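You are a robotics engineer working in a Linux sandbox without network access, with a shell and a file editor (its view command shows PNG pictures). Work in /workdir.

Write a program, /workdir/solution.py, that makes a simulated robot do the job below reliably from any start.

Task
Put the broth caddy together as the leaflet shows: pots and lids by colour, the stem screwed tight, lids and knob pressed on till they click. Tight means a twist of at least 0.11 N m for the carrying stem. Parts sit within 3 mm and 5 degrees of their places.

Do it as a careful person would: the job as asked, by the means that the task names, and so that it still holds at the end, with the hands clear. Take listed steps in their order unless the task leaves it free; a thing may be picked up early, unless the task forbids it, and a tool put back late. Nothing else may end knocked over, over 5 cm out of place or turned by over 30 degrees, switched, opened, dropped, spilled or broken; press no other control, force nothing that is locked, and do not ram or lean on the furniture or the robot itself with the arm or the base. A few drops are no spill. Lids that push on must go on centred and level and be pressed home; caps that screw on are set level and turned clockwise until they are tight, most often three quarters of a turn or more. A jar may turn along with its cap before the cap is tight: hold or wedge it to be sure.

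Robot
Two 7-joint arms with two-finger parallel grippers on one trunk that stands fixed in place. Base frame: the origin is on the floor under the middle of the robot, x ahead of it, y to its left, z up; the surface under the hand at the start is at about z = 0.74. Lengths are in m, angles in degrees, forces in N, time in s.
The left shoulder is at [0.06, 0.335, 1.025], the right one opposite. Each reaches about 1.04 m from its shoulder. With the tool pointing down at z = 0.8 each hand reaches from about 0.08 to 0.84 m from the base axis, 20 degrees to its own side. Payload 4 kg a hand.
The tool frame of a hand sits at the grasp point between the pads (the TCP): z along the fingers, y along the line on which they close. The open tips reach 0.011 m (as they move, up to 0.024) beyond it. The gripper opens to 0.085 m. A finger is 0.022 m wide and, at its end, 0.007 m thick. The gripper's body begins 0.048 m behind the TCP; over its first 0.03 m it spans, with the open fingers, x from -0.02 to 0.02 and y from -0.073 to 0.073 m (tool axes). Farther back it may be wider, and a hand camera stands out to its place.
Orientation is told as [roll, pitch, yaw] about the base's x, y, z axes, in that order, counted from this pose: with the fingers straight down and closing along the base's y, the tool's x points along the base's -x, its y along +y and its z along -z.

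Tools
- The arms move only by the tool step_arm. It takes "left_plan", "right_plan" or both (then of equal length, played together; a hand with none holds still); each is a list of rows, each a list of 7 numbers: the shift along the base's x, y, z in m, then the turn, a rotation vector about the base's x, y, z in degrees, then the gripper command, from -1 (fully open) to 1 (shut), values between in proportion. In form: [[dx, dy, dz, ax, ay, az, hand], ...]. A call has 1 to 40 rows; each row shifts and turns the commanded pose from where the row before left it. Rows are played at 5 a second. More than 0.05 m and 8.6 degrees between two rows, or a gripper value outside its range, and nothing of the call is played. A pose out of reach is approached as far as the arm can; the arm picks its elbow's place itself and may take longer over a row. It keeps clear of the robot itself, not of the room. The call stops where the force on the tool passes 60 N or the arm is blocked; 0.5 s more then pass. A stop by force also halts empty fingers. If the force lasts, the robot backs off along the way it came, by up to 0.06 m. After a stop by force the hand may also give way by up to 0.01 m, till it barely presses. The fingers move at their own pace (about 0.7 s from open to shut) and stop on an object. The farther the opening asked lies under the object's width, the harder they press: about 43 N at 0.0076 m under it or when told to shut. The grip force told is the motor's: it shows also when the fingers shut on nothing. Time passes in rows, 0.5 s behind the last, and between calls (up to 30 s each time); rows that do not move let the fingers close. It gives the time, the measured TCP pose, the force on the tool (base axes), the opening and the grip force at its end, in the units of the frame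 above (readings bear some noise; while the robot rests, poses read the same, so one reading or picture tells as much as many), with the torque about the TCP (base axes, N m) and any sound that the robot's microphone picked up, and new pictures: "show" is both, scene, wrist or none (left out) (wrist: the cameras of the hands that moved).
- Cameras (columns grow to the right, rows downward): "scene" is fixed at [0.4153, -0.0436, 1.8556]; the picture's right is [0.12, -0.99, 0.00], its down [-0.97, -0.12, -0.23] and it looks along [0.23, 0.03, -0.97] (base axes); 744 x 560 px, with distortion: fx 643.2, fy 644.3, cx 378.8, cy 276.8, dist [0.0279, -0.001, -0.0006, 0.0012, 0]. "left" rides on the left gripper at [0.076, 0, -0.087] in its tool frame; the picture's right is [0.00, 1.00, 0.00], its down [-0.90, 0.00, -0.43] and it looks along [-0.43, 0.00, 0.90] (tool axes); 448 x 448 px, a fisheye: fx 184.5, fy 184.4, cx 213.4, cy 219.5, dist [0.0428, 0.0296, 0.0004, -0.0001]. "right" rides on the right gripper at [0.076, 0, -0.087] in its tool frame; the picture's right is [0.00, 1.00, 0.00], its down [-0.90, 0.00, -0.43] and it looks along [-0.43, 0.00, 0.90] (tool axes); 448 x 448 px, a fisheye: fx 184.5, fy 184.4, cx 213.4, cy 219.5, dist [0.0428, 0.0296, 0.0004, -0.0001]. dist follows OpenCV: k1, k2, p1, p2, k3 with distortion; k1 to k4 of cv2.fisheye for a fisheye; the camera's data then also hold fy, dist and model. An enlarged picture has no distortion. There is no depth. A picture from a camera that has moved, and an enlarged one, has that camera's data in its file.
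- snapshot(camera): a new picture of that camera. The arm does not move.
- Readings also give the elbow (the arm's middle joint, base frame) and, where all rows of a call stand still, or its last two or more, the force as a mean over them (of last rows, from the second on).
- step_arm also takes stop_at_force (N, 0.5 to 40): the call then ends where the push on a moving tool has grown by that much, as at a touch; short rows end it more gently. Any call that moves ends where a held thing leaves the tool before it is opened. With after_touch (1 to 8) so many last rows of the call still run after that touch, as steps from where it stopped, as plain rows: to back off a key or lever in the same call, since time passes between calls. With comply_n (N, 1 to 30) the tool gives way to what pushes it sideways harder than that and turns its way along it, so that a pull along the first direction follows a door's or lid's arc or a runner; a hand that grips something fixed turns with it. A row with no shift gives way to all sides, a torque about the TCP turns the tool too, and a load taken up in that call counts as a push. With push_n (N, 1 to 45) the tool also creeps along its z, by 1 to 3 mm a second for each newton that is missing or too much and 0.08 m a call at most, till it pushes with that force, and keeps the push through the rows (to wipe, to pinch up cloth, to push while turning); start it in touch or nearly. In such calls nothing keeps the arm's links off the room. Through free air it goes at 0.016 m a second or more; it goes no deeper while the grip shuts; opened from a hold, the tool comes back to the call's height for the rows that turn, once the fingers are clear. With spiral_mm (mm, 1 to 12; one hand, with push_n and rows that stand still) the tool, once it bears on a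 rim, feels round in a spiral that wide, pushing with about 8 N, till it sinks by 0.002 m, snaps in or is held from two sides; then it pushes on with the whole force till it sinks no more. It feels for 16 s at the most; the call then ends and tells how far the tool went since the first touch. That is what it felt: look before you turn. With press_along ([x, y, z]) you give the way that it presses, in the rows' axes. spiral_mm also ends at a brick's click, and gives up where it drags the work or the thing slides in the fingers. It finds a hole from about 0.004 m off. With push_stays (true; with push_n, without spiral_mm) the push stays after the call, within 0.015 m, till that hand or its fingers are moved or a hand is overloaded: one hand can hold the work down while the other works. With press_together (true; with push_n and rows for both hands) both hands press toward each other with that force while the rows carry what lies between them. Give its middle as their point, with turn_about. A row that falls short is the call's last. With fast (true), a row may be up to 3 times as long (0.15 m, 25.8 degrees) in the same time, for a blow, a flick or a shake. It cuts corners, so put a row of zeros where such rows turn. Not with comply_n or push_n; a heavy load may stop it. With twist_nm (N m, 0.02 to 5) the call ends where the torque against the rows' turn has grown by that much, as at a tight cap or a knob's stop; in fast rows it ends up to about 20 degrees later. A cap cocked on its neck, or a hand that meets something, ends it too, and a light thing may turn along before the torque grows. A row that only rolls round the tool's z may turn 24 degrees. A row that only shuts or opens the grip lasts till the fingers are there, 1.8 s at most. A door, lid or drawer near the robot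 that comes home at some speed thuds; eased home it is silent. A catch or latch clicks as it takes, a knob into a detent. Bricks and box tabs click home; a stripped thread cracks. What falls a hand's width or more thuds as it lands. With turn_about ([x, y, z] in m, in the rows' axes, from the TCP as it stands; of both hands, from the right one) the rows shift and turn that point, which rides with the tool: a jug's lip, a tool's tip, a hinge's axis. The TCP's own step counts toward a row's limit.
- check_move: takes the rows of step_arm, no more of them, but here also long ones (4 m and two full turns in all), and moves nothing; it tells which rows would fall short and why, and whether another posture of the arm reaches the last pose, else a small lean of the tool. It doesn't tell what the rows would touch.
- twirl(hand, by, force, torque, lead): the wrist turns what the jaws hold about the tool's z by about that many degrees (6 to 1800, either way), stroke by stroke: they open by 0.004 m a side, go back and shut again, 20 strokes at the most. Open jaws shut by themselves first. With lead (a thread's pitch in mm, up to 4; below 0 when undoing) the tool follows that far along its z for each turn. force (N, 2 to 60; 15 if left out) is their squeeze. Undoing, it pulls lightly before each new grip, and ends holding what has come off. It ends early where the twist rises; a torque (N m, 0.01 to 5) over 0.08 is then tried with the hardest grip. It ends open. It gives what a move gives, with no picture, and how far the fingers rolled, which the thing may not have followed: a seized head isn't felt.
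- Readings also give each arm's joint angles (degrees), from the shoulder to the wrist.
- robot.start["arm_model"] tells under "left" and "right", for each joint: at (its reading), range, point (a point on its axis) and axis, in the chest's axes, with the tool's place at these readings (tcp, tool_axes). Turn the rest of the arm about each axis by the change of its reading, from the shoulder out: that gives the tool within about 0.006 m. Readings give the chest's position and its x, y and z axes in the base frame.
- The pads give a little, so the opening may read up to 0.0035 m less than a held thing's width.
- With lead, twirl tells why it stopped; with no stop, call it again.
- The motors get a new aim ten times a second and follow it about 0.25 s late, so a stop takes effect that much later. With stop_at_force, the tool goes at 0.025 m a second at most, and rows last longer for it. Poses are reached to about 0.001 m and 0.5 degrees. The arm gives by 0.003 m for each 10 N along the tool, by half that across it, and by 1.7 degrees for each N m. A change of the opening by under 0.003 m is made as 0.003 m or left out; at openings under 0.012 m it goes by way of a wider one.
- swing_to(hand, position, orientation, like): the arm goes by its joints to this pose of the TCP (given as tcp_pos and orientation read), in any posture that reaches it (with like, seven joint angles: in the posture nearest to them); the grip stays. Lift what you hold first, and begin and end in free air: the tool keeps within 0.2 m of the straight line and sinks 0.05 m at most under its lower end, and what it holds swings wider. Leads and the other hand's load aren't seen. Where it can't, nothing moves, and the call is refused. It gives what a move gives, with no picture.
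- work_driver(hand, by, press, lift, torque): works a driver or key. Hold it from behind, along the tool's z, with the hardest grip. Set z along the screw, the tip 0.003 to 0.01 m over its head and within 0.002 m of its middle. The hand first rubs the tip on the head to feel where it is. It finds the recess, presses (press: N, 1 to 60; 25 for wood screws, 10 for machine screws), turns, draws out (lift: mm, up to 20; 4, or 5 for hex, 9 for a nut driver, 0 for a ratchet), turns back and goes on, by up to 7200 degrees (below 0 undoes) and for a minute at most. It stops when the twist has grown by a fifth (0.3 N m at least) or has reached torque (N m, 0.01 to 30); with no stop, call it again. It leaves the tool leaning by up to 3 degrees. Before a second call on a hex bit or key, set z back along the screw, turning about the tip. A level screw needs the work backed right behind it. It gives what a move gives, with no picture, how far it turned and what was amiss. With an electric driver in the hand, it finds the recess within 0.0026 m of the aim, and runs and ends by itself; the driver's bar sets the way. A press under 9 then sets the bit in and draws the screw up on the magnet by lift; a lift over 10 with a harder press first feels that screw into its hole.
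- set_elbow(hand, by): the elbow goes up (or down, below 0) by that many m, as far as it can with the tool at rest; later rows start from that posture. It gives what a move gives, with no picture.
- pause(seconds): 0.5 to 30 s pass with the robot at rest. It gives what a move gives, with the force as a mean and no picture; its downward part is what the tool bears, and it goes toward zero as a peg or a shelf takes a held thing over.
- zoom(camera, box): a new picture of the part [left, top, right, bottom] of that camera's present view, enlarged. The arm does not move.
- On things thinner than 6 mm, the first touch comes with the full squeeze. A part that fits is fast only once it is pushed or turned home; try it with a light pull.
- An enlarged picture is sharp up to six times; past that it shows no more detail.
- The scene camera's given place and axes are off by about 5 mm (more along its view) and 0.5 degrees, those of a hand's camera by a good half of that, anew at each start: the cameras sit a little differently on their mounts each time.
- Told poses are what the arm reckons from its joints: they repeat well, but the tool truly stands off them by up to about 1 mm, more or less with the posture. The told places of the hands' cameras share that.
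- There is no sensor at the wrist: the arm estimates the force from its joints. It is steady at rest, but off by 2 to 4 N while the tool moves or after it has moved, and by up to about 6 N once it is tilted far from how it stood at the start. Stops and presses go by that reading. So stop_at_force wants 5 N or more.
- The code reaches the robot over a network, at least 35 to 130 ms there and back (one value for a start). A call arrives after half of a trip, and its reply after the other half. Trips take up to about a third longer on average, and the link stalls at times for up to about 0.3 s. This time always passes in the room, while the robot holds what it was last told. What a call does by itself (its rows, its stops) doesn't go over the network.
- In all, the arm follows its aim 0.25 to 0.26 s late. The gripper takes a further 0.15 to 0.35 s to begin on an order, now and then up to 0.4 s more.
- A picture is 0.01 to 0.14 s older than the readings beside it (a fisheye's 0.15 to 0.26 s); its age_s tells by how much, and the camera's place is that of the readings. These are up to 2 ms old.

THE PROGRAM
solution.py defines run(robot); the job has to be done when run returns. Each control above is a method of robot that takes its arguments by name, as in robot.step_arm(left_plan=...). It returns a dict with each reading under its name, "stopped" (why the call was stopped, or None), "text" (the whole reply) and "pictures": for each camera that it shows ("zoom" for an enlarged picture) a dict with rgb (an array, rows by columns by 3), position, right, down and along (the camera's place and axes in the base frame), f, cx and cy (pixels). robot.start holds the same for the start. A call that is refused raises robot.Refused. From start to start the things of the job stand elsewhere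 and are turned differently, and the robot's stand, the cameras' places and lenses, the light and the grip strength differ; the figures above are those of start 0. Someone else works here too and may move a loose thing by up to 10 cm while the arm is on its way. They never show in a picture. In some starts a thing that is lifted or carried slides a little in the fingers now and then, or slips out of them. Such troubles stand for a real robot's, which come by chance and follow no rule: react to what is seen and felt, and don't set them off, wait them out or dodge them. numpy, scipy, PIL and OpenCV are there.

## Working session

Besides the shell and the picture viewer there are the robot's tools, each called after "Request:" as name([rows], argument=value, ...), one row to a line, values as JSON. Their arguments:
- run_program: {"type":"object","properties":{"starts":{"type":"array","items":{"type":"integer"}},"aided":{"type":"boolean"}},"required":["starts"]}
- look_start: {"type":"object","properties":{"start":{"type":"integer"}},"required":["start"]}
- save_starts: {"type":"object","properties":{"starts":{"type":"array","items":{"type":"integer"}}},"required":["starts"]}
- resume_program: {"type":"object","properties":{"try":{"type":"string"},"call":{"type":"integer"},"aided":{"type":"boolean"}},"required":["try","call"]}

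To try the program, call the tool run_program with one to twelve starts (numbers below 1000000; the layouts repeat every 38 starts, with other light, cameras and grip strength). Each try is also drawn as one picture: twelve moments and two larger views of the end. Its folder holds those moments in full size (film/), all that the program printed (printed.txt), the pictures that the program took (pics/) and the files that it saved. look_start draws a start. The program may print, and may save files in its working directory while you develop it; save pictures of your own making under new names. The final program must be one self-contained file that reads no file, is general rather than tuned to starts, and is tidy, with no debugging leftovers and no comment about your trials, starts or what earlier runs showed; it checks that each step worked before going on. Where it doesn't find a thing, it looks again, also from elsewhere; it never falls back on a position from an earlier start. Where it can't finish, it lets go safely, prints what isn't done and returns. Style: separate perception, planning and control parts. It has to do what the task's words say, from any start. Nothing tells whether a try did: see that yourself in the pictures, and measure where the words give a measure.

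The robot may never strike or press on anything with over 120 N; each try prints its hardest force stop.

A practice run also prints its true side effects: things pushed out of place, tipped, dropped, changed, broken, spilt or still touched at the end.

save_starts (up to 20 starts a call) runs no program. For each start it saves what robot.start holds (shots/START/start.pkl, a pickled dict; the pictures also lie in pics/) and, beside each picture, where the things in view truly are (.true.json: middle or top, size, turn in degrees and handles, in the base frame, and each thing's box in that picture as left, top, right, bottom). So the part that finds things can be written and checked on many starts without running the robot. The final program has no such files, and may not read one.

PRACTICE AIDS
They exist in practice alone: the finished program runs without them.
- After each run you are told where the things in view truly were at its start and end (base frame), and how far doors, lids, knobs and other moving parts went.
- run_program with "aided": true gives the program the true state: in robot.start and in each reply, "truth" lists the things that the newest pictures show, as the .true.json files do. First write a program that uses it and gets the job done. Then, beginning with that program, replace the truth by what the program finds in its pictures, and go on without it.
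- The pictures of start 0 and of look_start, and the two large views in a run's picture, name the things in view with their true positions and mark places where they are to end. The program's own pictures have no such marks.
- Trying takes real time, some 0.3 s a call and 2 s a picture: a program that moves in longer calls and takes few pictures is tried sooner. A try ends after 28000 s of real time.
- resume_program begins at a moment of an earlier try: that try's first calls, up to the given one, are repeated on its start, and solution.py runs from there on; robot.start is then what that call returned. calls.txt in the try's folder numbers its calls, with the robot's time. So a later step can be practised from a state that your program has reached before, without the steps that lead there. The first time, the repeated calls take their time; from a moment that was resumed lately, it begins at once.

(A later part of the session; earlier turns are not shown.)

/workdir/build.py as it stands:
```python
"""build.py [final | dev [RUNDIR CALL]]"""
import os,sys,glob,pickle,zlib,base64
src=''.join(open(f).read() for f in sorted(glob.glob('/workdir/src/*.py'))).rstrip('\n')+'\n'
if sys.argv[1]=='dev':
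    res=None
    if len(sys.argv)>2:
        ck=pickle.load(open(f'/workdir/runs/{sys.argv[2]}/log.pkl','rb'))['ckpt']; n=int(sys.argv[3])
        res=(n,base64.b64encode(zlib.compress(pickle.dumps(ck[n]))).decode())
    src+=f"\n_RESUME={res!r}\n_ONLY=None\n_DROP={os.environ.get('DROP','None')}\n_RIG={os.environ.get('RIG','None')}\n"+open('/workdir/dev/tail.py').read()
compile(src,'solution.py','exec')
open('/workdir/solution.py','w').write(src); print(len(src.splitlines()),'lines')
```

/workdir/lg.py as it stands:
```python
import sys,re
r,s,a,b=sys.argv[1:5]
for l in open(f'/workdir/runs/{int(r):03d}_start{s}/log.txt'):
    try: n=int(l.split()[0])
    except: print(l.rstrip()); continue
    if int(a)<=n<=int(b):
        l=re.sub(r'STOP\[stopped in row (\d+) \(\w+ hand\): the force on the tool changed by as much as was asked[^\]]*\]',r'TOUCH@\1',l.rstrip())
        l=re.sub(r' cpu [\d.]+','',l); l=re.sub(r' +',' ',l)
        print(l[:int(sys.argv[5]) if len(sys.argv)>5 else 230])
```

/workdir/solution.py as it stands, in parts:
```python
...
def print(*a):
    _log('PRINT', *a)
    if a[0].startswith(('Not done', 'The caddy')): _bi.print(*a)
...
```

```bash
cd /workdir && python lg.py 18 1 116 128 170; python lg.py 18 1 220 232 170; python lg.py 18 2 200 215 170
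```

```text
 116 340.4 < is_home True white pot [ 0.5162 -0.0247 0.7723] tilt 0.1@62 ERR [ 0.2 -0.7 -0.7] truetilt 0 yaw 29.0 seat [ 0.517 -0.0246 0.773 ] sup 0.89 vis 1.00
 116 340.4 ==== advance blue pot
 116 340.4 PRINT RIG nudge
 116 340.4 > nudge ['blue pot']
 117 344.5 .step_ L 16r -> [0.6598 0.3528 0.9598] [0.0, -0.2, 90.2] F[-1.0, -1.1, -0.9] w0.0624
 118 344.5 < track_part blue pot [0.6594 0.3536 0.7743] tilt 19.1@85 ERR [ 0.4 -0.4 -0.7] truetilt 19 yaw 72.0 sup 0.92 vis 1.00
 119 349.6 .step_ L 15r -> [0.701 0.3544 0.8641] [0.1, 0.1, 179.9] F[0.1, 0.0, -2.4] w0.0
 120 353.2 .step_ L 8r {'stop_at_force': 7} -> [0.7006 0.3532 0.7948] [0.1, 0.2, 179.8] F[-2.6, -1.3, -1.6] w0.0
 121 355.9 .step_ L 6r {'stop_at_force': 7} -> [0.6565 0.3536 0.7954] [-0.2, 0.0, 179.9] F[-0.1, -1.1, -0.9] w0.0
 122 357.1 .step_ L 3r -> [0.6563 0.3538 0.8652] [-0.2, 0.0, 179.9] F[-2.8, -1.9, -0.8] w0.0
 122 357.1 ==== advance blue pot
 122 357.1 > find_again ['blue pot']
 123 361.2 .step_ L 17r -> [0.6599 0.353 0.9592] [-0.2, -0.1, 90.2] F[-2.3, -1.3, -1.5] w0.0
 123 361.2 > find_parts ['blue pot']
 125 361.2 < track_part blue pot [0.6221 0.3681 0.7727] tilt 11.5@85 ERR [ 0.1 0.1 -0.3] truetilt 12 yaw 43.0 sup 0.93 vis 1.00
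 125 361.2 < find_parts missing []
 127 361.2 < track_part green pot [0.7067 0.2083 0.7761] tilt 0.0@-98 ERR [ 0.7 0.3 -0.9] truetilt 0 yaw 6.0 sup 0.90 vis 1.00
 128 361.2 < track_part yellow pot [0.5312 0.2763 0.7763] tilt 0.2@-114 ERR [ 0.2 0.3 -0.7] truetilt 0 yaw 39.0 sup 0.92 vis 1.00
 128 361.2 > approach ['blue pot']
 128 361.2 < transfer blue pot left held [-0. 0. 0.0242] slant 0 pick [0.6225 0.3729 0.7964] lean 12 yaw 95 place [ 0.5944 -0.0104 0.7972] lean 0 yaw -156 goal None cost 
 220 508.1 < is_home True red pot [ 0.5062 -0.1031 0.7723] tilt 0.2@-145 ERR [ 0.2 -0.1 -0.7] truetilt 0 yaw 39.0 seat [ 0.5063 -0.1025 0.773 ] sup 0.64 vis 1.00
 220 508.1 ==== advance white lid
 220 508.1 PRINT RIG nudge
 220 508.1 > nudge ['white lid']
 221 513.0 .step_ L 20r -> [0.4594 0.4404 0.9708] [-0.1, 0.0, 90.0] F[-1.0, -1.5, -1.2] w0.0624
 222 515.5 .step_ R 9r -> [ 0.5271 -0.2369 0.9602] [0.0, 0.1, -90.1] F[-0.1, -2.6, -0.1] w0.048
 223 515.5 < track_part white lid [ 0.5267 -0.237 0.7594] tilt 0.0@76 ERR [ 0.7 -2. -0.6] truetilt 0 yaw 51.0 sup 0.89 vis 1.00
 224 519.3 .step_ R 6r -> [ 0.568 -0.2371 0.8493] [0.0, 0.1, -90.1] F[-0.6, -0.6, -0.2] w0.0
 225 523.0 .step_ R 8r {'stop_at_force': 7} -> [ 0.5692 -0.2373 0.7795] [0.0, 0.1, -90.1] F[-0.9, -2.0, 1.6] w0.0
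 226 525.6 .step_ R 6r {'stop_at_force': 7} -> [ 0.5237 -0.2363 0.7795] [0.0, -0.2, -89.8] F[-0.4, -1.0, -1.0] w0.0
 227 526.9 .step_ R 3r -> [ 0.5238 -0.2367 0.8495] [0.0, -0.1, -89.8] F[0.0, -1.2, -0.2] w0.0
 227 526.9 ==== advance white lid
 227 526.9 > find_again ['white lid']
 228 528.3 .step_ R 4r -> [ 0.5265 -0.2362 0.9604] [0.1, -0.1, -89.8] F[-1.8, -1.0, -0.9] w0.0
 228 528.3 > find_parts ['white lid']
 230 528.3 < track_part white lid [ 0.4927 -0.2398 0.7585] tilt 0.4@72 ERR [ 0.7 -1.8 -1.5] truetilt 0 yaw 57.0 sup 0.89 vis 1.00
 230 528.3 < find_parts missing []
 232 528.3 < track_part green lid [ 0.6496 -0.2783 0.7598] tilt 0.0@-53 ERR [ 0.6 -2.3 -0.2] truetilt 0 yaw 38.0 sup 0.94 vis 1.00
 232 528.3 > approach ['white lid']
 232 528.3 < transfer white lid right held [0.0013 0. 0.029 ] slant 7 pick [ 0.4931 -0.2372 0.7874] lean 8 yaw -100 place [ 0.5191 -0.0247 0.8366] lean 7 yaw 174 goal Non
 200 566.1 .step_ L 2r -> [0.7204 0.2625 0.8456] [0.1, 15.0, -148.4] F[1.1, 0.3, -0.3] w0.0497
 200 566.1 > put_in []
 201 568.6 .step_ L 18r -> [0.6943 0.0891 0.9383] [-0.1, 13.8, -171.2] F[1.0, 1.8, 0.4] w0.0 STOP[stopped in row 9 (left hand): the held thing left the tool; the commande
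 201 568.6 ! put_in it slipped out of the fingers
 201 568.6 PRINT green pot: it slipped out of the fingers
 201 568.6 ==== advance green pot
 201 568.6 > find_again ['green pot']
 202 572.5 .step_ L 16r -> [0.702 0.1334 0.9596] [0.0, 0.1, 90.1] F[0.9, -0.9, 1.7] w0.0
 202 572.5 > find_parts ['green pot']
 204 572.5 < track_part green pot [0.711 0.1551 0.7767] tilt 0.3@-170 ERR [ 1. -0.9 -0.3] truetilt 0 yaw 118.0 sup 0.94 vis 1.00
 204 572.5 < find_parts missing []
 206 572.5 < track_part red pot [0.6112 0.1519 0.7765] tilt 0.2@-105 ERR [ 1.2 -0.1 -0.5] truetilt 0 yaw -90.0 sup 0.92 vis 1.00
 206 572.5 > approach ['green pot']
 206 572.5 < transfer green pot left held [-0.0049 0. 0.0285] slant 15 pick [0.7104 0.1576 0.8055] lean 15 yaw 100 place [ 0.6631 -0.1275 0.8018] lean 15 yaw 160 goal Non
 207 593.2 .step_ L 6r -> [0.7065 0.1752 0.8721] [-0.2, 14.7, 99.7] F[0.3, -0.9, 0.8] w0.0664
 208 593.2 < track_part green pot [0.7101 0.1547 0.7755] tilt 0.0@-107 ERR [ 0.1 -1.3 -1.5] truetilt 0 yaw 118.0 sup 0.92 vis 1.00
 208 593.2 < transfer green pot left held [-0.0049 0. 0.0285] slant 15 pick [0.7097 0.1573 0.8043] lean 15 yaw 100 place [ 0.6631 -0.1275 0.8018] lean 15 yaw 160 goal Non
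 208 593.2 > pick_up []
 209 597.2 .step_ L 2r -> [0.7075 0.1712 0.8586] [0.0, 15.2, 100.2] F[-0.9, 0.5, 1.1] w0.0664
 210 600.2 .step_ L 7r {'stop_at_force': 9} -> [0.7096 0.1576 0.8038] [-0.1, 15.2, 99.7] F[-0.2, 0.5, 3.2] w0.0664
 211 602.0 .step_ L 1r -> [0.7097 0.1575 0.8042] [-0.1, 15.2, 99.7] F[0.0, 0.4, 2.9] w0.0497
 212 603.2 .step_ L 2r -> [0.7104 0.1579 0.8447] [-0.2, 14.7, 100.2] F[-0.3, -0.2, 0.3] w0.0497
 212 603.2 > put_in []
 213 606.8 .step_ L 15r -> [ 0.6624 -0.1282 0.9486] [0.2, 15.0, 160.2] F[-0.1, -0.1, 0.4] w0.0497
 214 606.8 < track_caddy False [ 0.5985 -0.1286 0.766 ] tilt 0.0@0 ERR [ 6.5 -59.6 0. ] truetilt 0 yaw -88.0 az 0.2 z 0.7667 sup 0.10 vis 0.33
 215 610.1 .step_ L 12r -> [0.6007 0. 0.9602] [-0.1, 0.2, 90.0] F[1.0, -1.2, 2.0] w0.0497
```

```bash
cd /workdir && python - <<'E'
import cv2,glob
im=cv2.imread('start0/pics/000_scene.png'); print(im.shape)
cv2.imwrite('/tmp/a.png',cv2.resize(im[0:230,180:560],None,fx=3,fy=3,interpolation=cv2.INTER_CUBIC))
E
python build.py final; awk 'length>100' solution.py | head; python - <<'E'
import ast,collections,re
src=open('/workdir/solution.py').read(); t=ast.parse(src)
names=collections.Counter(re.findall(r'[A-Za-z_]\w*',src))
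defs=set()
for n in ast.walk(t):
    if isinstance(n,(ast.FunctionDef,ast.ClassDef)): defs.add(n.name)
    if isinstance(n,ast.Name) and isinstance(n.ctx,ast.Store): defs.add(n.id)
    if isinstance(n,ast.Attribute) and isinstance(n.ctx,ast.Store): defs.add(n.attr)
    if isinstance(n,ast.arg): defs.add(n.arg)
print('used once:',[d for d in defs if names[d]<2])
for f in ast.walk(t):
    if isinstance(f,ast.FunctionDef):
        st={n.id for n in ast.walk(f) if isinstance(n,ast.Name) and isinstance(n.ctx,ast.Store)}|{a.arg for a in f.args.args}
        ld={n.id for n in ast.walk(f) if isinstance(n,ast.Name) and isinstance(n.ctx,ast.Load)}
        if st-ld-{'_','self'}: print(f.name,st-ld-{'_','self'})
E
grep -n -i "truth\|trial\|debug\|open(\|pickle" solution.py
```

```text
(560, 744, 3)
2091 lines
used once: ['__len__', '__getitem__', '__matmul__']
outline {'eye'}
```

View /tmp/a.png

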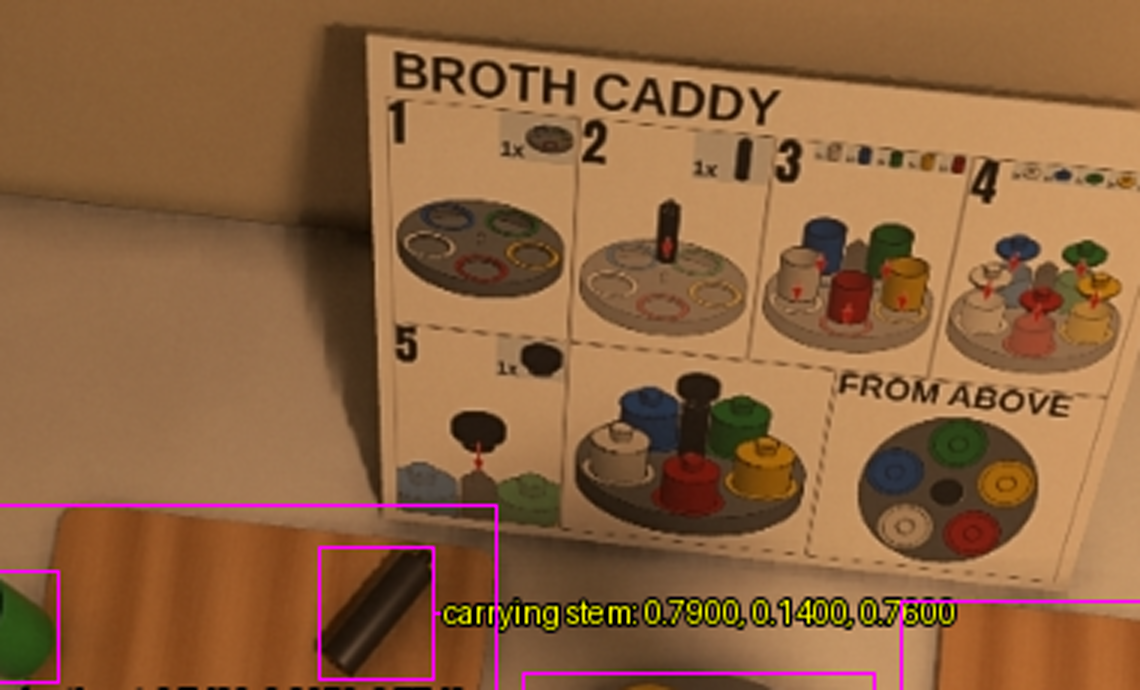

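Request:
run_program(starts=[100,101,102,103,104,105,106,107,108,109,110,111])

```text
start 100: the program ran to its end; ended at 668 s after 340 calls; force stops 0; side effects: none; picture: runs/019_start100/film.png
truly, at the start (base frame, m): broth caddy middle [0.634, -0.114, 0.759], turned -90.0 degrees; red broth pot middle [0.663, 0.06, 0.777], turned 73.0 degrees; yellow broth pot middle [0.533, 0.279, 0.777], turned -40.0 degrees; green broth pot middle [0.726, 0.272, 0.777], turned 152.0 degrees; blue broth pot middle [0.648, 0.177, 0.777], turned 78.0 degrees; white broth pot middle [0.534, 0.052, 0.777], turned -87.0 degrees; carrying stem middle [0.757, 0.045, 0.76], turned 39.0 degrees; carrying knob middle [0.742, -0.509, 0.76], turned -142.0 degrees; red pot lid middle [0.535, -0.362, 0.76], turned -117.0 degrees; yellow pot lid middle [0.773, -0.304, 0.76], turned -161.0 degrees; green pot lid middle [0.66, -0.322, 0.76], turned -90.0 degrees; blue pot lid middle [0.66, -0.442, 0.76], turned -90.0 degrees; white pot lid middle [0.582, -0.265, 0.76], turned 96.0 degrees; pot board middle [0.67, 0.156, 0.744], turned -87.0 degrees; lid board middle [0.68, -0.382, 0.744], turned -90.0 degrees
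truly, at the end (base frame, m): broth caddy middle [0.638, -0.115, 0.759], turned -92.0 degrees; red broth pot middle [0.582, -0.152, 0.773], turned -169.0 degrees; yellow broth pot middle [0.656, -0.18, 0.773], turned -51.0 degrees; green broth pot middle [0.704, -0.117, 0.773], turned 93.0 degrees; blue broth pot middle [0.66, -0.053, 0.773], turned -177.0 degrees; white broth pot middle [0.584, -0.073, 0.773], turned -73.0 degrees; carrying stem middle [0.638, -0.115, 0.811], turned -126.0 degrees; carrying knob middle [0.638, -0.115, 0.858], turned -155.0 degrees; red pot lid middle [0.582, -0.152, 0.808], turned -140.0 degrees; yellow pot lid middle [0.656, -0.18, 0.808], turned -139.0 degrees; green pot lid middle [0.704, -0.117, 0.808], turned -96.0 degrees; blue pot lid middle [0.66, -0.053, 0.808], turned -63.0 degrees; white pot lid middle [0.584, -0.073, 0.808], turned 23.0 degrees; broth cube pack middle [0.56, 0.61, 0.749], turned -6.0 degrees; lid board middle [0.68, -0.382, 0.744], turned -90.0 degrees; brown mailer right inner wall middle [0.407, 0.666, 0.741], turned to 0.0 degrees (shut 90.0, open 0.0)
truly, parts that move: brown mailer right lid wing turns from 90 (shut) to 0 (open) degrees: 0 at the start, 0 to 0 on the way, 0 at the end; brown mailer right inner wall turns from 90 (shut) to 0 (open) degrees: 0 at the start, 0 to 0 on the way, 0 at the end; brown mailer right wall top turns from 90 (shut) to 0 (open) degrees: 0 at the start, 0 to 0 on the way, 0 at the end
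The caddy is put together.

start 101: the program ran to its end; ended at 844 s after 381 calls; force stops 0; side effects: none; picture: runs/019_start101/film.png
truly, at the start (base frame, m): broth caddy middle [0.59, -0.11, 0.759], turned -90.0 degrees; red broth pot middle [0.624, 0.061, 0.777], turned 174.0 degrees; yellow broth pot middle [0.518, 0.257, 0.777], turned -91.0 degrees; green broth pot middle [0.722, 0.187, 0.777], turned 115.0 degrees; blue broth pot middle [0.611, 0.28, 0.777], turned -141.0 degrees; white broth pot middle [0.493, 0.101, 0.777], turned 127.0 degrees; carrying stem middle [0.718, 0.033, 0.76], turned -143.0 degrees; carrying knob middle [0.739, -0.406, 0.76], turned -106.0 degrees; red pot lid middle [0.502, -0.378, 0.76], turned -125.0 degrees; yellow pot lid middle [0.7, -0.322, 0.76], turned -90.0 degrees; green pot lid middle [0.615, -0.307, 0.76], turned -156.0 degrees; blue pot lid middle [0.655, -0.452, 0.76], turned 163.0 degrees; white pot lid middle [0.517, -0.273, 0.76], turned 128.0 degrees; pot board middle [0.63, 0.162, 0.744], turned -90.0 degrees; lid board middle [0.63, -0.382, 0.744], turned -90.0 degrees
truly, at the end (base frame, m): broth caddy middle [0.592, -0.111, 0.759], turned -92.0 degrees; red broth pot middle [0.537, -0.148, 0.773], turned 113.0 degrees; yellow broth pot middle [0.611, -0.175, 0.773], turned -64.0 degrees; green broth pot middle [0.659, -0.112, 0.773], turned 59.0 degrees; blue broth pot middle [0.614, -0.048, 0.773], turned -43.0 degrees; white broth pot middle [0.539, -0.07, 0.773], turned 141.0 degrees; carrying stem middle [0.592, -0.111, 0.811], turned -35.0 degrees; carrying knob middle [0.592, -0.111, 0.858], turned -108.0 degrees; red pot lid middle [0.537, -0.148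, 0.808], turned -101.0 degrees; yellow pot lid middle [0.611, -0.175, 0.808], turned -64.0 degrees; green pot lid middle [0.659, -0.112, 0.808], turned -168.0 degrees; blue pot lid middle [0.614, -0.048, 0.808], turned -172.0 degrees; white pot lid middle [0.539, -0.07, 0.808], turned 46.0 degrees; broth cube pack middle [0.51, 0.61, 0.749], turned -6.0 degrees; lid board middle [0.63, -0.382, 0.744], turned -90.0 degrees; brown mailer right inner wall middle [0.357, 0.666, 0.741], turned to 0.0 degrees (shut 90.0, open 0.0)
truly, parts that move: brown mailer right lid wing turns from 90 (shut) to 0 (open) degrees: 0 at the start, 0 to 0 on the way, 0 at the end; brown mailer right inner wall turns from 90 (shut) to 0 (open) degrees: 0 at the start, 0 to 0 on the way, 0 at the end; brown mailer right wall top turns from 90 (shut) to 0 (open) degrees: 0 at the start, 0 to 0 on the way, 0 at the end; brown mailer right front ear turns from 90 (shut) to 0 (open) degrees: -0 at the start, -0 to -0 on the way, -0 at the end
stem: it is no longer where it was
stem: it is no longer where it was
stem: it is no longer where it was
stem: it is no longer where it was
stem: it doesn't keep its place
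white lid: the fingers did not close on it as planned
The caddy is put together.

start 102: the program ran to its end; ended at 606 s after 317 calls; force stops 0; side effects: none; picture: runs/019_start102/film.png
truly, at the start (base frame, m): broth caddy middle [0.617, -0.01, 0.759], turned -92.0 degrees; red broth pot middle [0.625, 0.143, 0.777], turned -100.0 degrees; yellow broth pot middle [0.453, 0.318, 0.774], turned 77.0 degrees; green broth pot middle [0.695, 0.409, 0.775], turned -64.0 degrees; blue broth pot middle [0.623, 0.232, 0.777], turned 26.0 degrees; white broth pot middle [0.486, 0.168, 0.777], turned -23.0 degrees; carrying stem middle [0.714, 0.211, 0.76], turned 179.0 degrees; carrying knob middle [0.714, -0.315, 0.76], turned -132.0 degrees; red pot lid middle [0.488, -0.349, 0.76], turned 82.0 degrees; yellow pot lid middle [0.725, -0.215, 0.76], turned 113.0 degrees; green pot lid middle [0.61, -0.222, 0.76], turned -90.0 degrees; blue pot lid middle [0.633, -0.352, 0.76], turned 59.0 degrees; white pot lid middle [0.522, -0.239, 0.76], turned 9.0 degrees; lid board middle [0.63, -0.282, 0.744], turned -90.0 degrees; pot board middle [0.63, 0.262, 0.744], turned -90.0 degrees
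truly, at the end (base frame, m): broth caddy middle [0.62, -0.01, 0.759], turned -93.0 degrees; red broth pot middle [0.564, -0.047, 0.773], turned 49.0 degrees; yellow broth pot middle [0.637, -0.075, 0.773], turned -35.0 degrees; green broth pot middle [0.687, -0.014, 0.773], turned -129.0 degrees; blue broth pot middle [0.643, 0.052, 0.773], turned 125.0 degrees; white broth pot middle [0.568, 0.031, 0.773], turned -5.0 degrees; carrying stem middle [0.62, -0.01, 0.811], turned -35.0 degrees; carrying knob middle [0.62, -0.01, 0.858], turned -93.0 degrees; red pot lid middle [0.564, -0.047, 0.808], turned 33.0 degrees; yellow pot lid middle [0.637, -0.075, 0.808], turned 118.0 degrees; green pot lid middle [0.687, -0.014, 0.808], turned -100.0 degrees; blue pot lid middle [0.643, 0.052, 0.808], turned 88.0 degrees; white pot lid middle [0.568, 0.031, 0.808], turned -68.0 degrees; lid board middle [0.63, -0.282, 0.744], turned -90.0 degrees; pot board middle [0.63, 0.262, 0.744], turned -90.0 degrees; broth cube pack middle [0.51, 0.71, 0.749], turned -6.0 degrees
The caddy is put together.

start 103: the program ran to its end; ended at 1029 s after 439 calls; force stops 0; side effects: none; picture: runs/019_start103/film.png
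truly, at the start (base frame, m): broth caddy middle [0.564, -0.063, 0.759], turned 3.0 degrees; red broth pot middle [0.649, 0.092, 0.777], turned -100.0 degrees; yellow broth pot middle [0.515, 0.227, 0.777], turned 72.0 degrees; green broth pot middle [0.672, 0.294, 0.777], turned -12.0 degrees; blue broth pot middle [0.591, 0.276, 0.777], turned 100.0 degrees; white broth pot middle [0.467, 0.155, 0.777], turned 0.0 degrees; carrying stem middle [0.718, 0.088, 0.76], turned -172.0 degrees; carrying knob middle [0.806, -0.362, 0.759], turned -88.0 degrees; red pot lid middle [0.526, -0.428, 0.76], turned -135.0 degrees; yellow pot lid middle [0.745, -0.199, 0.76], turned -10.0 degrees; green pot lid middle [0.653, -0.228, 0.76], turned 80.0 degrees; blue pot lid middle [0.614, -0.391, 0.76], turned 33.0 degrees; white pot lid middle [0.485, -0.291, 0.76], turned -103.0 degrees; pot board middle [0.62, 0.209, 0.744], turned -92.0 degrees; lid board middle [0.621, -0.325, 0.744], turned -89.0 degrees
truly, at the end (base frame, m): broth caddy middle [0.566, -0.063, 0.759], turned 2.0 degrees; red broth pot middle [0.606, -0.117, 0.773], turned -131.0 degrees; yellow broth pot middle [0.629, -0.041, 0.773], turned 138.0 degrees; green broth pot middle [0.565, 0.003, 0.773], turned -86.0 degrees; blue broth pot middle [0.502, -0.044, 0.773], turned 160.0 degrees; white broth pot middle [0.528, -0.119, 0.773], turned -16.0 degrees; carrying stem middle [0.566, -0.063, 0.811], turned -44.0 degrees; carrying knob middle [0.566, -0.063, 0.858], turned 50.0 degrees; red pot lid middle [0.606, -0.117, 0.808], turned 119.0 degrees; yellow pot lid middle [0.629, -0.041, 0.808], turned -3.0 degrees; green pot lid middle [0.565, 0.003, 0.808], turned 95.0 degrees; blue pot lid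 middle [0.502, -0.044, 0.808], turned -23.0 degrees; white pot lid middle [0.528, -0.119, 0.808], turned -82.0 degrees; lid board middle [0.621, -0.325, 0.744], turned -89.0 degrees; broth cube pack middle [0.51, 0.66, 0.749], turned -6.0 degrees; pot board middle [0.62, 0.209, 0.744], turned -92.0 degrees
truly, parts that move: brown mailer right inner wall turns from 90 (shut) to 0 (open) degrees: 0 at the start, 0 to 0 on the way, 0 at the end
stem: it slipped out of the fingers
stem: it is no longer where it was
yellow pot: the fingers did not close on it as planned
yellow pot: it is no longer where it was
red lid: it slipped out of the fingers
The caddy is put together.

start 104: the program ran to its end; ended at 720 s after 354 calls; force stops 0; side effects: none; picture: runs/019_start104/film.png
truly, at the start (base frame, m): broth caddy middle [0.56, -0.071, 0.759], turned -92.0 degrees; red broth pot middle [0.61, 0.152, 0.777], turned -90.0 degrees; yellow broth pot middle [0.473, 0.312, 0.777], turned -50.0 degrees; green broth pot middle [0.728, 0.322, 0.777], turned 174.0 degrees; blue broth pot middle [0.561, 0.326, 0.777], turned 1.0 degrees; white broth pot middle [0.458, 0.123, 0.774], turned -20.0 degrees; carrying stem middle [0.699, 0.091, 0.76], turned -152.0 degrees; carrying knob middle [0.779, -0.315, 0.76], turned -49.0 degrees; red pot lid middle [0.537, -0.471, 0.759], turned -128.0 degrees; yellow pot lid middle [0.7, -0.272, 0.76], turned -90.0 degrees; green pot lid middle [0.61, -0.261, 0.76], turned 159.0 degrees; blue pot lid middle [0.666, -0.462, 0.76], turned -40.0 degrees; white pot lid middle [0.488, -0.282, 0.76], turned 124.0 degrees; pot board middle [0.63, 0.212, 0.744], turned -90.0 degrees; lid board middle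 [0.63, -0.332, 0.744], turned -90.0 degrees
truly, at the end (base frame, m): broth caddy middle [0.561, -0.073, 0.759], turned -93.0 degrees; red broth pot middle [0.506, -0.109, 0.773], turned 59.0 degrees; yellow broth pot middle [0.579, -0.138, 0.773], turned 58.0 degrees; green broth pot middle [0.628, -0.077, 0.773], turned 104.0 degrees; blue broth pot middle [0.585, -0.01, 0.773], turned 144.0 degrees; white broth pot middle [0.51, -0.031, 0.773], turned -128.0 degrees; carrying stem middle [0.561, -0.073, 0.811], turned -112.0 degrees; carrying knob middle [0.561, -0.073, 0.858], turned -47.0 degrees; red pot lid middle [0.506, -0.109, 0.808], turned -138.0 degrees; yellow pot lid middle [0.579, -0.138, 0.808], turned -61.0 degrees; green pot lid middle [0.628, -0.077, 0.808], turned 148.0 degrees; blue pot lid middle [0.585, -0.01, 0.808], turned -1.0 degrees; white pot lid middle [0.51, -0.031, 0.808], turned 54.0 degrees; lid board middle [0.63, -0.332, 0.744], turned -90.0 degrees; broth cube pack middle [0.51, 0.66, 0.749], turned -6.0 degrees; pot board middle [0.63, 0.212, 0.744], turned -90.0 degrees
truly, parts that move: brown mailer right inner wall turns from 90 (shut) to 0 (open) degrees: 0 at the start, 0 to 0 on the way, 0 at the end
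The caddy is put together.

start 105: the program ran to its end; ended at 1306 s after 292 calls; force stops 0; side effects: none; picture: runs/019_start105/film.png
truly, at the start (base frame, m): broth caddy middle [0.641, -0.116, 0.759], turned -87.0 degrees; red broth pot middle [0.66, 0.102, 0.777], turned -90.0 degrees; yellow broth pot middle [0.566, 0.255, 0.777], turned 10.0 degrees; green broth pot middle [0.754, 0.285, 0.777], turned 30.0 degrees; blue broth pot middle [0.699, 0.189, 0.777], turned 31.0 degrees; white broth pot middle [0.585, 0.065, 0.777], turned 115.0 degrees; carrying stem middle [0.734, 0.071, 0.76], turned -10.0 degrees; carrying knob middle [0.784, -0.434, 0.76], turned -25.0 degrees; red pot lid middle [0.588, -0.418, 0.76], turned -112.0 degrees; yellow pot lid middle [0.764, -0.298, 0.76], turned -60.0 degrees; green pot lid middle [0.66, -0.322, 0.76], turned -90.0 degrees; blue pot lid middle [0.701, -0.409, 0.76], turned 35.0 degrees; white pot lid middle [0.57, -0.322, 0.76], turned -90.0 degrees; pot board middle [0.68, 0.162, 0.744], turned -90.0 degrees; lid board middle [0.68, -0.382, 0.744], turned -90.0 degrees
truly, at the end (base frame, m): broth caddy middle [0.641, -0.116, 0.759], turned -87.0 degrees; red broth pot middle [0.66, 0.102, 0.777], turned -90.0 degrees; yellow broth pot middle [0.566, 0.255, 0.777], turned 10.0 degrees; green broth pot middle [0.754, 0.285, 0.777], turned 30.0 degrees; blue broth pot middle [0.699, 0.189, 0.777], turned 31.0 degrees; white broth pot middle [0.585, 0.065, 0.777], turned 115.0 degrees; carrying stem middle [0.734, 0.071, 0.76], turned -10.0 degrees; carrying knob middle [0.784, -0.434, 0.76], turned -25.0 degrees; red pot lid middle [0.588, -0.418, 0.76], turned -112.0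 degrees; yellow pot lid middle [0.764, -0.298, 0.76], turned -60.0 degrees; green pot lid middle [0.66, -0.322, 0.76], turned -90.0 degrees; blue pot lid middle [0.701, -0.409, 0.76], turned 35.0 degrees; white pot lid middle [0.57, -0.322, 0.76], turned -90.0 degrees; broth cube pack middle [0.56, 0.61, 0.749], turned -6.0 degrees; lid board middle [0.68, -0.382, 0.744], turned -90.0 degrees; brown mailer right outer wall middle [0.408, 0.735, 0.741], turned to -0.0 degrees (shut 90.0, open 0.0)
truly, parts that move: brown mailer right lid wing turns from 90 (shut) to 0 (open) degrees: 0 at the start, 0 to 0 on the way, 0 at the end; brown mailer right back ear turns from 90 (shut) to 0 (open) degrees: 0 at the start, 0 to 0 on the way, 0 at the end; brown mailer right front ear turns from 90 (shut) to 0 (open) degrees: -0 at the start, -0 to -0 on the way, -0 at the end; brown mailer right inner wall turns from 90 (shut) to 0 (open) degrees: 0 at the start, 0 to 0 on the way, 0 at the end; brown mailer right wall top turns from 90 (shut) to 0 (open) degrees: 0 at the start, 0 to 0 on the way, 0 at the end; brown mailer right outer wall turns from 90 (shut) to 0 (open) degrees: -0 at the start, -0 to -0 on the way, -0 at the end
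stem: it is no longer where it was
stem: it is no longer where it was
stem: it is no longer where it was
stem: it is no longer where it was
stem: it is no longer where it was
stem: it is no longer where it was
stem: it is no longer where it was
stem: it is no longer where it was
stem: it is no longer where it was
stem: it is no longer where it was
stem: it is no longer where it was
stem: it is no longer where it was
stem: it is no longer where it was
stem: it is no longer where it was
Not done: stem, white pot, blue pot, green pot, yellow pot, red pot, white lid, blue lid, green lid, yellow lid, red lid, knob

start 106: the program ran to its end; ended at 898 s after 430 calls; force stops 0; side effects: none; picture: runs/019_start106/film.png
truly, at the start (base frame, m): broth caddy middle [0.642, 0.032, 0.759], turned -92.0 degrees; red broth pot middle [0.66, 0.252, 0.777], turned -90.0 degrees; yellow broth pot middle [0.559, 0.463, 0.774], turned 7.0 degrees; green broth pot middle [0.779, 0.328, 0.777], turned 94.0 degrees; blue broth pot middle [0.678, 0.461, 0.774], turned 168.0 degrees; white broth pot middle [0.506, 0.239, 0.774], turned 178.0 degrees; carrying stem middle [0.781, 0.266, 0.76], turned 112.0 degrees; carrying knob middle [0.775, -0.266, 0.76], turned -170.0 degrees; red pot lid middle [0.532, -0.363, 0.76], turned -4.0 degrees; yellow pot lid middle [0.767, -0.166, 0.76], turned 30.0 degrees; green pot lid middle [0.66, -0.172, 0.76], turned -90.0 degrees; blue pot lid middle [0.662, -0.343, 0.76], turned -107.0 degrees; white pot lid middle [0.537, -0.184, 0.76], turned 34.0 degrees; lid board middle [0.68, -0.232, 0.744], turned -90.0 degrees; pot board middle [0.68, 0.312, 0.744], turned -90.0 degrees
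truly, at the end (base frame, m): broth caddy middle [0.646, 0.034, 0.759], turned -92.0 degrees; red broth pot middle [0.591, -0.003, 0.773], turned 19.0 degrees; yellow broth pot middle [0.665, -0.03, 0.773], turned -44.0 degrees; green broth pot middle [0.714, 0.032, 0.773], turned 30.0 degrees; blue broth pot middle [0.669, 0.097, 0.773], turned -103.0 degrees; white broth pot middle [0.594, 0.075, 0.773], turned 134.0 degrees; carrying stem middle [0.646, 0.034, 0.811], turned 35.0 degrees; carrying knob middle [0.646, 0.034, 0.858], turned -167.0 degrees; red pot lid middle [0.591, -0.003, 0.808], turned -75.0 degrees; yellow pot lid middle [0.665, -0.03, 0.808], turned 75.0 degrees; green pot lid middle [0.714, 0.032, 0.808], turned -146.0 degrees; blue pot lid middle [0.669, 0.097, 0.808], turned 91.0 degrees; white pot lid middle [0.594, 0.075, 0.808], turned -36.0 degrees; pot board middle [0.68, 0.312, 0.744], turned -90.0 degrees; lid board middle [0.68, -0.232, 0.744], turned -90.0 degrees; green sauce pot middle [0.51, -0.75, 0.764], turned -90.0 degrees
white pot: it slipped out of the fingers
blue lid: it slipped out of the fingers
red lid: it slipped out of the fingers
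The caddy is put together.

start 107: the program ran to its end; ended at 659 s after 334 calls; force stops 0; side effects: none; picture: runs/019_start107/film.png
truly, at the start (base frame, m): broth caddy middle [0.649, -0.013, 0.759], turned -5.0 degrees; red broth pot middle [0.657, 0.146, 0.777], turned 28.0 degrees; yellow broth pot middle [0.452, 0.319, 0.774], turned -179.0 degrees; green broth pot middle [0.696, 0.391, 0.777], turned -44.0 degrees; blue broth pot middle [0.577, 0.341, 0.777], turned -46.0 degrees; white broth pot middle [0.509, 0.238, 0.777], turned -120.0 degrees; carrying stem middle [0.726, 0.185, 0.76], turned 120.0 degrees; carrying knob middle [0.727, -0.435, 0.756], turned -22.0 degrees; red pot lid middle [0.483, -0.425, 0.758], turned 79.0 degrees; yellow pot lid middle [0.693, -0.198, 0.76], turned 52.0 degrees; green pot lid middle [0.61, -0.222, 0.76], turned -90.0 degrees; blue pot lid middle [0.536, -0.314, 0.76], turned 110.0 degrees; white pot lid middle [0.502, -0.205, 0.76], turned 74.0 degrees; pot board middle [0.63, 0.262, 0.744], turned -90.0 degrees; lid board middle [0.63, -0.282, 0.744], turned -90.0 degrees
truly, at the end (base frame, m): broth caddy middle [0.651, -0.013, 0.759], turned -7.0 degrees; red broth pot middle [0.684, -0.071, 0.773], turned -40.0 degrees; yellow broth pot middle [0.717, 0.0, 0.773], turned 12.0 degrees; green broth pot middle [0.659, 0.054, 0.773], turned 56.0 degrees; blue broth pot middle [0.59, 0.016, 0.773], turned 1.0 degrees; white broth pot middle [0.606, -0.062, 0.773], turned -150.0 degrees; carrying stem middle [0.651, -0.013, 0.811], turned -9.0 degrees; carrying knob middle [0.651, -0.013, 0.858], turned -91.0 degrees; red pot lid middle [0.684, -0.071, 0.808], turned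 41.0 degrees; yellow pot lid middle [0.717, 0.0, 0.808], turned -27.0 degrees; green pot lid middle [0.659, 0.054, 0.808], turned 36.0 degrees; blue pot lid middle [0.59, 0.016, 0.808], turned 81.0 degrees; lid board middle [0.63, -0.282, 0.744], turned -90.0 degrees; pot board middle [0.63, 0.262, 0.744], turned -90.0 degrees; broth cube pack middle [0.51, 0.71, 0.749], turned -6.0 degrees; brown mailer right inner wall middle [0.358, 0.766, 0.741], turned to 0.0 degrees (shut 90.0, open 0.0)
truly, parts that move: brown mailer right inner wall turns from 90 (shut) to 0 (open) degrees: 0 at the start, 0 to 0 on the way, 0 at the end
The caddy is put together.

start 108: the program ran to its end; ended at 907 s after 385 calls; force stops 0; side effects: none; picture: runs/019_start108/film.png
truly, at the start (base frame, m): broth caddy middle [0.568, -0.054, 0.759], turned -84.0 degrees; red broth pot middle [0.61, 0.152, 0.777], turned -90.0 degrees; yellow broth pot middle [0.454, 0.304, 0.774], turned -171.0 degrees; green broth pot middle [0.635, 0.369, 0.773], turned -40.0 degrees; blue broth pot middle [0.559, 0.359, 0.775], turned -177.0 degrees; white broth pot middle [0.484, 0.125, 0.777], turned 148.0 degrees; carrying stem middle [0.7, 0.152, 0.792], turned -90.0 degrees; carrying knob middle [0.787, -0.436, 0.76], turned -10.0 degrees; red pot lid middle [0.538, -0.481, 0.756], turned -13.0 degrees; yellow pot lid middle [0.739, -0.26, 0.76], turned -86.0 degrees; green pot lid middle [0.61, -0.272, 0.76], turned -90.0 degrees; blue pot lid middle [0.651, -0.441, 0.76], turned -27.0 degrees; white pot lid middle [0.528, -0.307, 0.76], turned -55.0 degrees; pot board middle [0.63, 0.212, 0.744], turned -90.0 degrees; lid board middle [0.63, -0.332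, 0.744], turned -90.0 degrees
truly, at the end (base frame, m): broth caddy middle [0.567, -0.057, 0.759], turned -85.0 degrees; red broth pot middle [0.517, -0.101, 0.773], turned -117.0 degrees; yellow broth pot middle [0.593, -0.119, 0.773], turned 96.0 degrees; green broth pot middle [0.634, -0.052, 0.773], turned -106.0 degrees; blue broth pot middle [0.582, 0.008, 0.773], turned -96.0 degrees; white broth pot middle [0.51, -0.023, 0.773], turned 173.0 degrees; carrying stem middle [0.567, -0.057, 0.811], turned -122.0 degrees; carrying knob middle [0.567, -0.057, 0.858], turned 41.0 degrees; red pot lid middle [0.517, -0.101, 0.808], turned -17.0 degrees; yellow pot lid middle [0.593, -0.119, 0.808], turned -57.0 degrees; green pot lid middle [0.634, -0.052, 0.808], turned -96.0 degrees; blue pot lid middle [0.582, 0.008, 0.808], turned 12.0 degrees; white pot lid middle [0.51, -0.023, 0.808], turned -131.0 degrees; lid board middle [0.63, -0.332, 0.744], turned -90.0 degrees; broth cube pack middle [0.51, 0.66, 0.749], turned -6.0 degrees; pot board middle [0.63, 0.212, 0.744], turned -90.0 degrees
truly, parts that move: brown mailer right inner wall turns from 90 (shut) to 0 (open) degrees: 0 at the start, 0 to 0 on the way, 0 at the end; brown mailer right front ear turns from 90 (shut) to 0 (open) degrees: -0 at the start, -0 to -0 on the way, -0 at the end; brown mailer right wall top turns from 90 (shut) to 0 (open) degrees: 0 at the start, 0 to 0 on the way, 0 at the end; brown mailer right lid wing turns from 90 (shut) to 0 (open) degrees: 0 at the start, 0 to 0 on the way, 0 at the end
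stem: it is no longer where it was
stem: it is no longer where it was
stem: it is no longer where it was
stem: it is no longer where it was
stem: it is no longer where it was
stem: it is no longer where it was
The caddy is put together.

start 109: the program ran to its end; ended at 756 s after 356 calls; force stops 0; side effects: none; picture: runs/019_start109/film.png
truly, at the start (base frame, m): broth caddy middle [0.65, -0.102, 0.759], turned -88.0 degrees; red broth pot middle [0.662, 0.055, 0.777], turned 11.0 degrees; yellow broth pot middle [0.538, 0.255, 0.777], turned 127.0 degrees; green broth pot middle [0.739, 0.265, 0.777], turned 11.0 degrees; blue broth pot middle [0.628, 0.27, 0.777], turned -6.0 degrees; white broth pot middle [0.533, 0.085, 0.777], turned -21.0 degrees; carrying stem middle [0.727, 0.101, 0.76], turned -72.0 degrees; carrying knob middle [0.81, -0.371, 0.76], turned -50.0 degrees; red pot lid middle [0.61, -0.367, 0.76], turned -163.0 degrees; yellow pot lid middle [0.789, -0.289, 0.76], turned -128.0 degrees; green pot lid middle [0.667, -0.286, 0.76], turned -163.0 degrees; blue pot lid middle [0.69, -0.362, 0.76], turned 171.0 degrees; white pot lid middle [0.555, -0.259, 0.76], turned -92.0 degrees; pot board middle [0.676, 0.168, 0.744], turned -91.0 degrees; lid board middle [0.68, -0.382, 0.744], turned -90.0 degrees
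truly, at the end (base frame, m): broth caddy middle [0.651, -0.103, 0.759], turned -89.0 degrees; red broth pot middle [0.598, -0.143, 0.773], turned 133.0 degrees; yellow broth pot middle [0.672, -0.166, 0.773], turned 119.0 degrees; green broth pot middle [0.718, -0.102, 0.773], turned -49.0 degrees; blue broth pot middle [0.67, -0.039, 0.773], turned 107.0 degrees; white broth pot middle [0.596, -0.064, 0.773], turned 1.0 degrees; carrying stem middle [0.651, -0.103, 0.811], turned -141.0 degrees; carrying knob middle [0.651, -0.103, 0.858], turned -40.0 degrees; red pot lid middle [0.598, -0.143, 0.808], turned -173.0 degrees; yellow pot lid middle [0.672, -0.166, 0.808], turned -105.0 degrees; green pot lid middle [0.718, -0.102, 0.808], turned -172.0 degrees; blue pot lid middle [0.67, -0.039, 0.808], turned -168.0 degrees; white pot lid middle [0.596, -0.064, 0.808], turned -160.0 degrees; broth cube pack middle [0.56, 0.61, 0.749], turned -6.0 degrees; lid board middle [0.68, -0.382, 0.744], turned -90.0 degrees; pot board middle [0.676, 0.168, 0.744], turned -91.0 degrees
truly, parts that move: brown mailer right lid wing turns from 90 (shut) to 0 (open) degrees: 0 at the start, 0 to 0 on the way, 0 at the end; brown mailer right inner wall turns from 90 (shut) to 0 (open) degrees: 0 at the start, 0 to 0 on the way, 0 at the end; brown mailer right front ear turns from 90 (shut) to 0 (open) degrees: -0 at the start, -0 to -0 on the way, -0 at the end
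stem: it is no longer where it was
The caddy is put together.

start 110: the program ran to its end; ended at 1018 s after 406 calls; force stops 0; side effects: none; picture: runs/019_start110/film.png
truly, at the start (base frame, m): broth caddy middle [0.638, -0.013, 0.759], turned -94.0 degrees; red broth pot middle [0.704, 0.176, 0.777], turned 0.0 degrees; yellow broth pot middle [0.567, 0.303, 0.777], turned -144.0 degrees; green broth pot middle [0.75, 0.258, 0.777], turned 73.0 degrees; blue broth pot middle [0.66, 0.322, 0.777], turned -90.0 degrees; white broth pot middle [0.595, 0.149, 0.777], turned 137.0 degrees; carrying stem middle [0.809, 0.168, 0.76], turned -62.0 degrees; carrying knob middle [0.784, -0.307, 0.76], turned -166.0 degrees; red pot lid middle [0.616, -0.423, 0.758], turned 171.0 degrees; yellow pot lid middle [0.758, -0.176, 0.76], turned -137.0 degrees; green pot lid middle [0.669, -0.191, 0.76], turned 179.0 degrees; blue pot lid middle [0.693, -0.405, 0.76], turned -2.0 degrees; white pot lid middle [0.534, -0.286, 0.76], turned 115.0 degrees; lid board middle [0.675, -0.283, 0.744], turned -91.0 degrees; pot board middle [0.68, 0.262, 0.744], turned -90.0 degrees
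truly, at the end (base frame, m): broth caddy middle [0.641, -0.012, 0.759], turned -96.0 degrees; red broth pot middle [0.582, -0.045, 0.773], turned 96.0 degrees; yellow broth pot middle [0.654, -0.078, 0.773], turned -129.0 degrees; green broth pot middle [0.708, -0.02, 0.773], turned 8.0 degrees; blue broth pot middle [0.669, 0.049, 0.773], turned -55.0 degrees; white broth pot middle [0.591, 0.033, 0.773], turned -152.0 degrees; carrying stem middle [0.641, -0.012, 0.811], turned -87.0 degrees; carrying knob middle [0.641, -0.012, 0.858], turned -177.0 degrees; red pot lid middle [0.582, -0.045, 0.808], turned 147.0 degrees; yellow pot lid middle [0.654, -0.078, 0.808], turned -86.0 degrees; green pot lid middle [0.708, -0.02, 0.808], turned 133.0 degrees; blue pot lid middle [0.669, 0.049, 0.808], turned 59.0 degrees; white pot lid middle [0.591, 0.033, 0.808], turned 39.0 degrees; lid board middle [0.675, -0.283, 0.744], turned -91.0 degrees; pot board middle [0.68, 0.262, 0.744], turned -90.0 degrees; green sauce pot middle [0.51, -0.8, 0.764], turned -90.0 degrees
truly, parts that move: brown mailer right inner wall turns from 90 (shut) to 0 (open) degrees: 0 at the start, 0 to 0 on the way, 0 at the end
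stem: it is no longer where it was
stem: it is no longer where it was
stem: it is no longer where it was
stem: it is no longer where it was
stem: it is no longer where it was
The caddy is put together.

start 111: the program ran to its end; ended at 687 s after 363 calls; force stops 0; side effects: none; picture: runs/019_start111/film.png
truly, at the start (base frame, m): broth caddy middle [0.643, -0.111, 0.759], turned -176.0 degrees; red broth pot middle [0.672, 0.076, 0.777], turned -121.0 degrees; yellow broth pot middle [0.572, 0.309, 0.775], turned 21.0 degrees; green broth pot middle [0.785, 0.253, 0.777], turned 136.0 degrees; blue broth pot middle [0.691, 0.216, 0.777], turned 146.0 degrees; white broth pot middle [0.524, 0.072, 0.777], turned -138.0 degrees; carrying stem middle [0.738, 0.112, 0.761], turned -166.0 degrees; carrying knob middle [0.764, -0.39, 0.76], turned -49.0 degrees; red pot lid middle [0.579, -0.522, 0.759], turned -113.0 degrees; yellow pot lid middle [0.75, -0.322, 0.76], turned -90.0 degrees; green pot lid middle [0.66, -0.322, 0.76], turned -90.0 degrees; blue pot lid middle [0.669, -0.504, 0.76], turned -101.0 degrees; white pot lid middle [0.57, -0.322, 0.76], turned -90.0 degrees; pot board middle [0.68, 0.162, 0.744], turned -90.0 degrees; lid board middle [0.68, -0.382, 0.744], turned -90.0 degrees
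truly, at the end (base frame, m): broth caddy middle [0.644, -0.113, 0.759], turned -178.0 degrees; red broth pot middle [0.604, -0.061, 0.773], turned -145.0 degrees; yellow broth pot middle [0.581, -0.136, 0.773], turned 47.0 degrees; green broth pot middle [0.647, -0.18, 0.773], turned 146.0 degrees; blue broth pot middle [0.709, -0.132, 0.773], turned -58.0 degrees; white broth pot middle [0.682, -0.058, 0.773], turned -109.0 degrees; carrying stem middle [0.644, -0.113, 0.811], turned -119.0 degrees; carrying knob middle [0.644, -0.113, 0.858], turned -82.0 degrees; red pot lid middle [0.604, -0.061, 0.808], turned -65.0 degrees; yellow pot lid middle [0.581, -0.136, 0.808], turned -104.0 degrees; green pot lid middle [0.647, -0.18, 0.808], turned -71.0 degrees; blue pot lid middle [0.709, -0.132, 0.808], turned -94.0 degrees; white pot lid middle [0.682, -0.058, 0.808], turned -148.0 degrees; lid board middle [0.68, -0.382, 0.744], turned -90.0 degrees; pot board middle [0.68, 0.162, 0.744], turned -90.0 degrees
truly, parts that move: brown mailer right inner wall turns from 90 (shut) to 0 (open) degrees: 0 at the start, 0 to 0 on the way, 0 at the end; brown mailer right lid wing turns from 90 (shut) to 0 (open) degrees: 0 at the start, 0 to 0 on the way, 0 at the end
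blue pot: it can't be put in as it sits in the fingers
The caddy is put together.
```

```bash
cd /workdir && ls runs/019_start105/pics | wc -l; ls runs/019_start105/pics | head -8; sed -n 1,70p runs/019_start105/calls.txt | cut -c1-150
```

```text
414
000_left.json
000_left.png
000_right.json
000_right.png
000_scene.json
000_scene.png
004_left.json
004_left.png
1 3.6 s step_arm
2 7.1 s step_arm
3 7.2 s snapshot
4 7.5 s zoom
5 10.4 s step_arm
6 10.4 s zoom
7 14.3 s step_arm
8 14.4 s zoom
9 18.3 s step_arm
10 18.3 s zoom
11 23.0 s step_arm
12 23.2 s snapshot
13 24.3 s zoom
14 26.7 s zoom
15 29.0 s zoom
16 31.4 s zoom
17 35.2 s zoom
18 39.0 s zoom
19 40.1 s zoom
20 41.3 s zoom
21 44.6 s step_arm
22 44.7 s snapshot
23 47.5 s zoom
24 48.5 s zoom
25 49.7 s zoom
26 53.9 s step_arm
27 53.9 s snapshot
28 56.7 s zoom
29 61.0 s step_arm
30 64.6 s step_arm
31 64.7 s snapshot
32 65.1 s zoom
33 68.0 s step_arm
34 68.0 s zoom
35 72.0 s step_arm
36 72.1 s zoom
37 76.1 s step_arm
38 76.1 s zoom
39 80.7 s step_arm
40 80.8 s snapshot
41 81.8 s zoom
42 84.5 s zoom
43 87.2 s zoom
44 89.7 s zoom
45 93.5 s zoom
46 97.5 s zoom
47 99.6 s zoom
48 103.8 s step_arm
49 103.8 s snapshot
50 106.1 s zoom
51 111.5 s step_arm
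52 111.6 s snapshot
53 131.7 s zoom
54 135.9 s zoom
55 138.6 s zoom
56 144.1 s step_arm
57 144.2 s snapshot
58 162.3 s zoom
59 165.5 s zoom
60 170.2 s zoom
61 177.1 s step_arm
62 177.1 s snapshot
63 197.5 s zoom
64 201.1 s zoom
65 205.2 s zoom
66 211.0 s step_arm
67 211.0 s snapshot
68 230.9 s zoom
69 233.4 s zoom
70 237.7 s zoom
```

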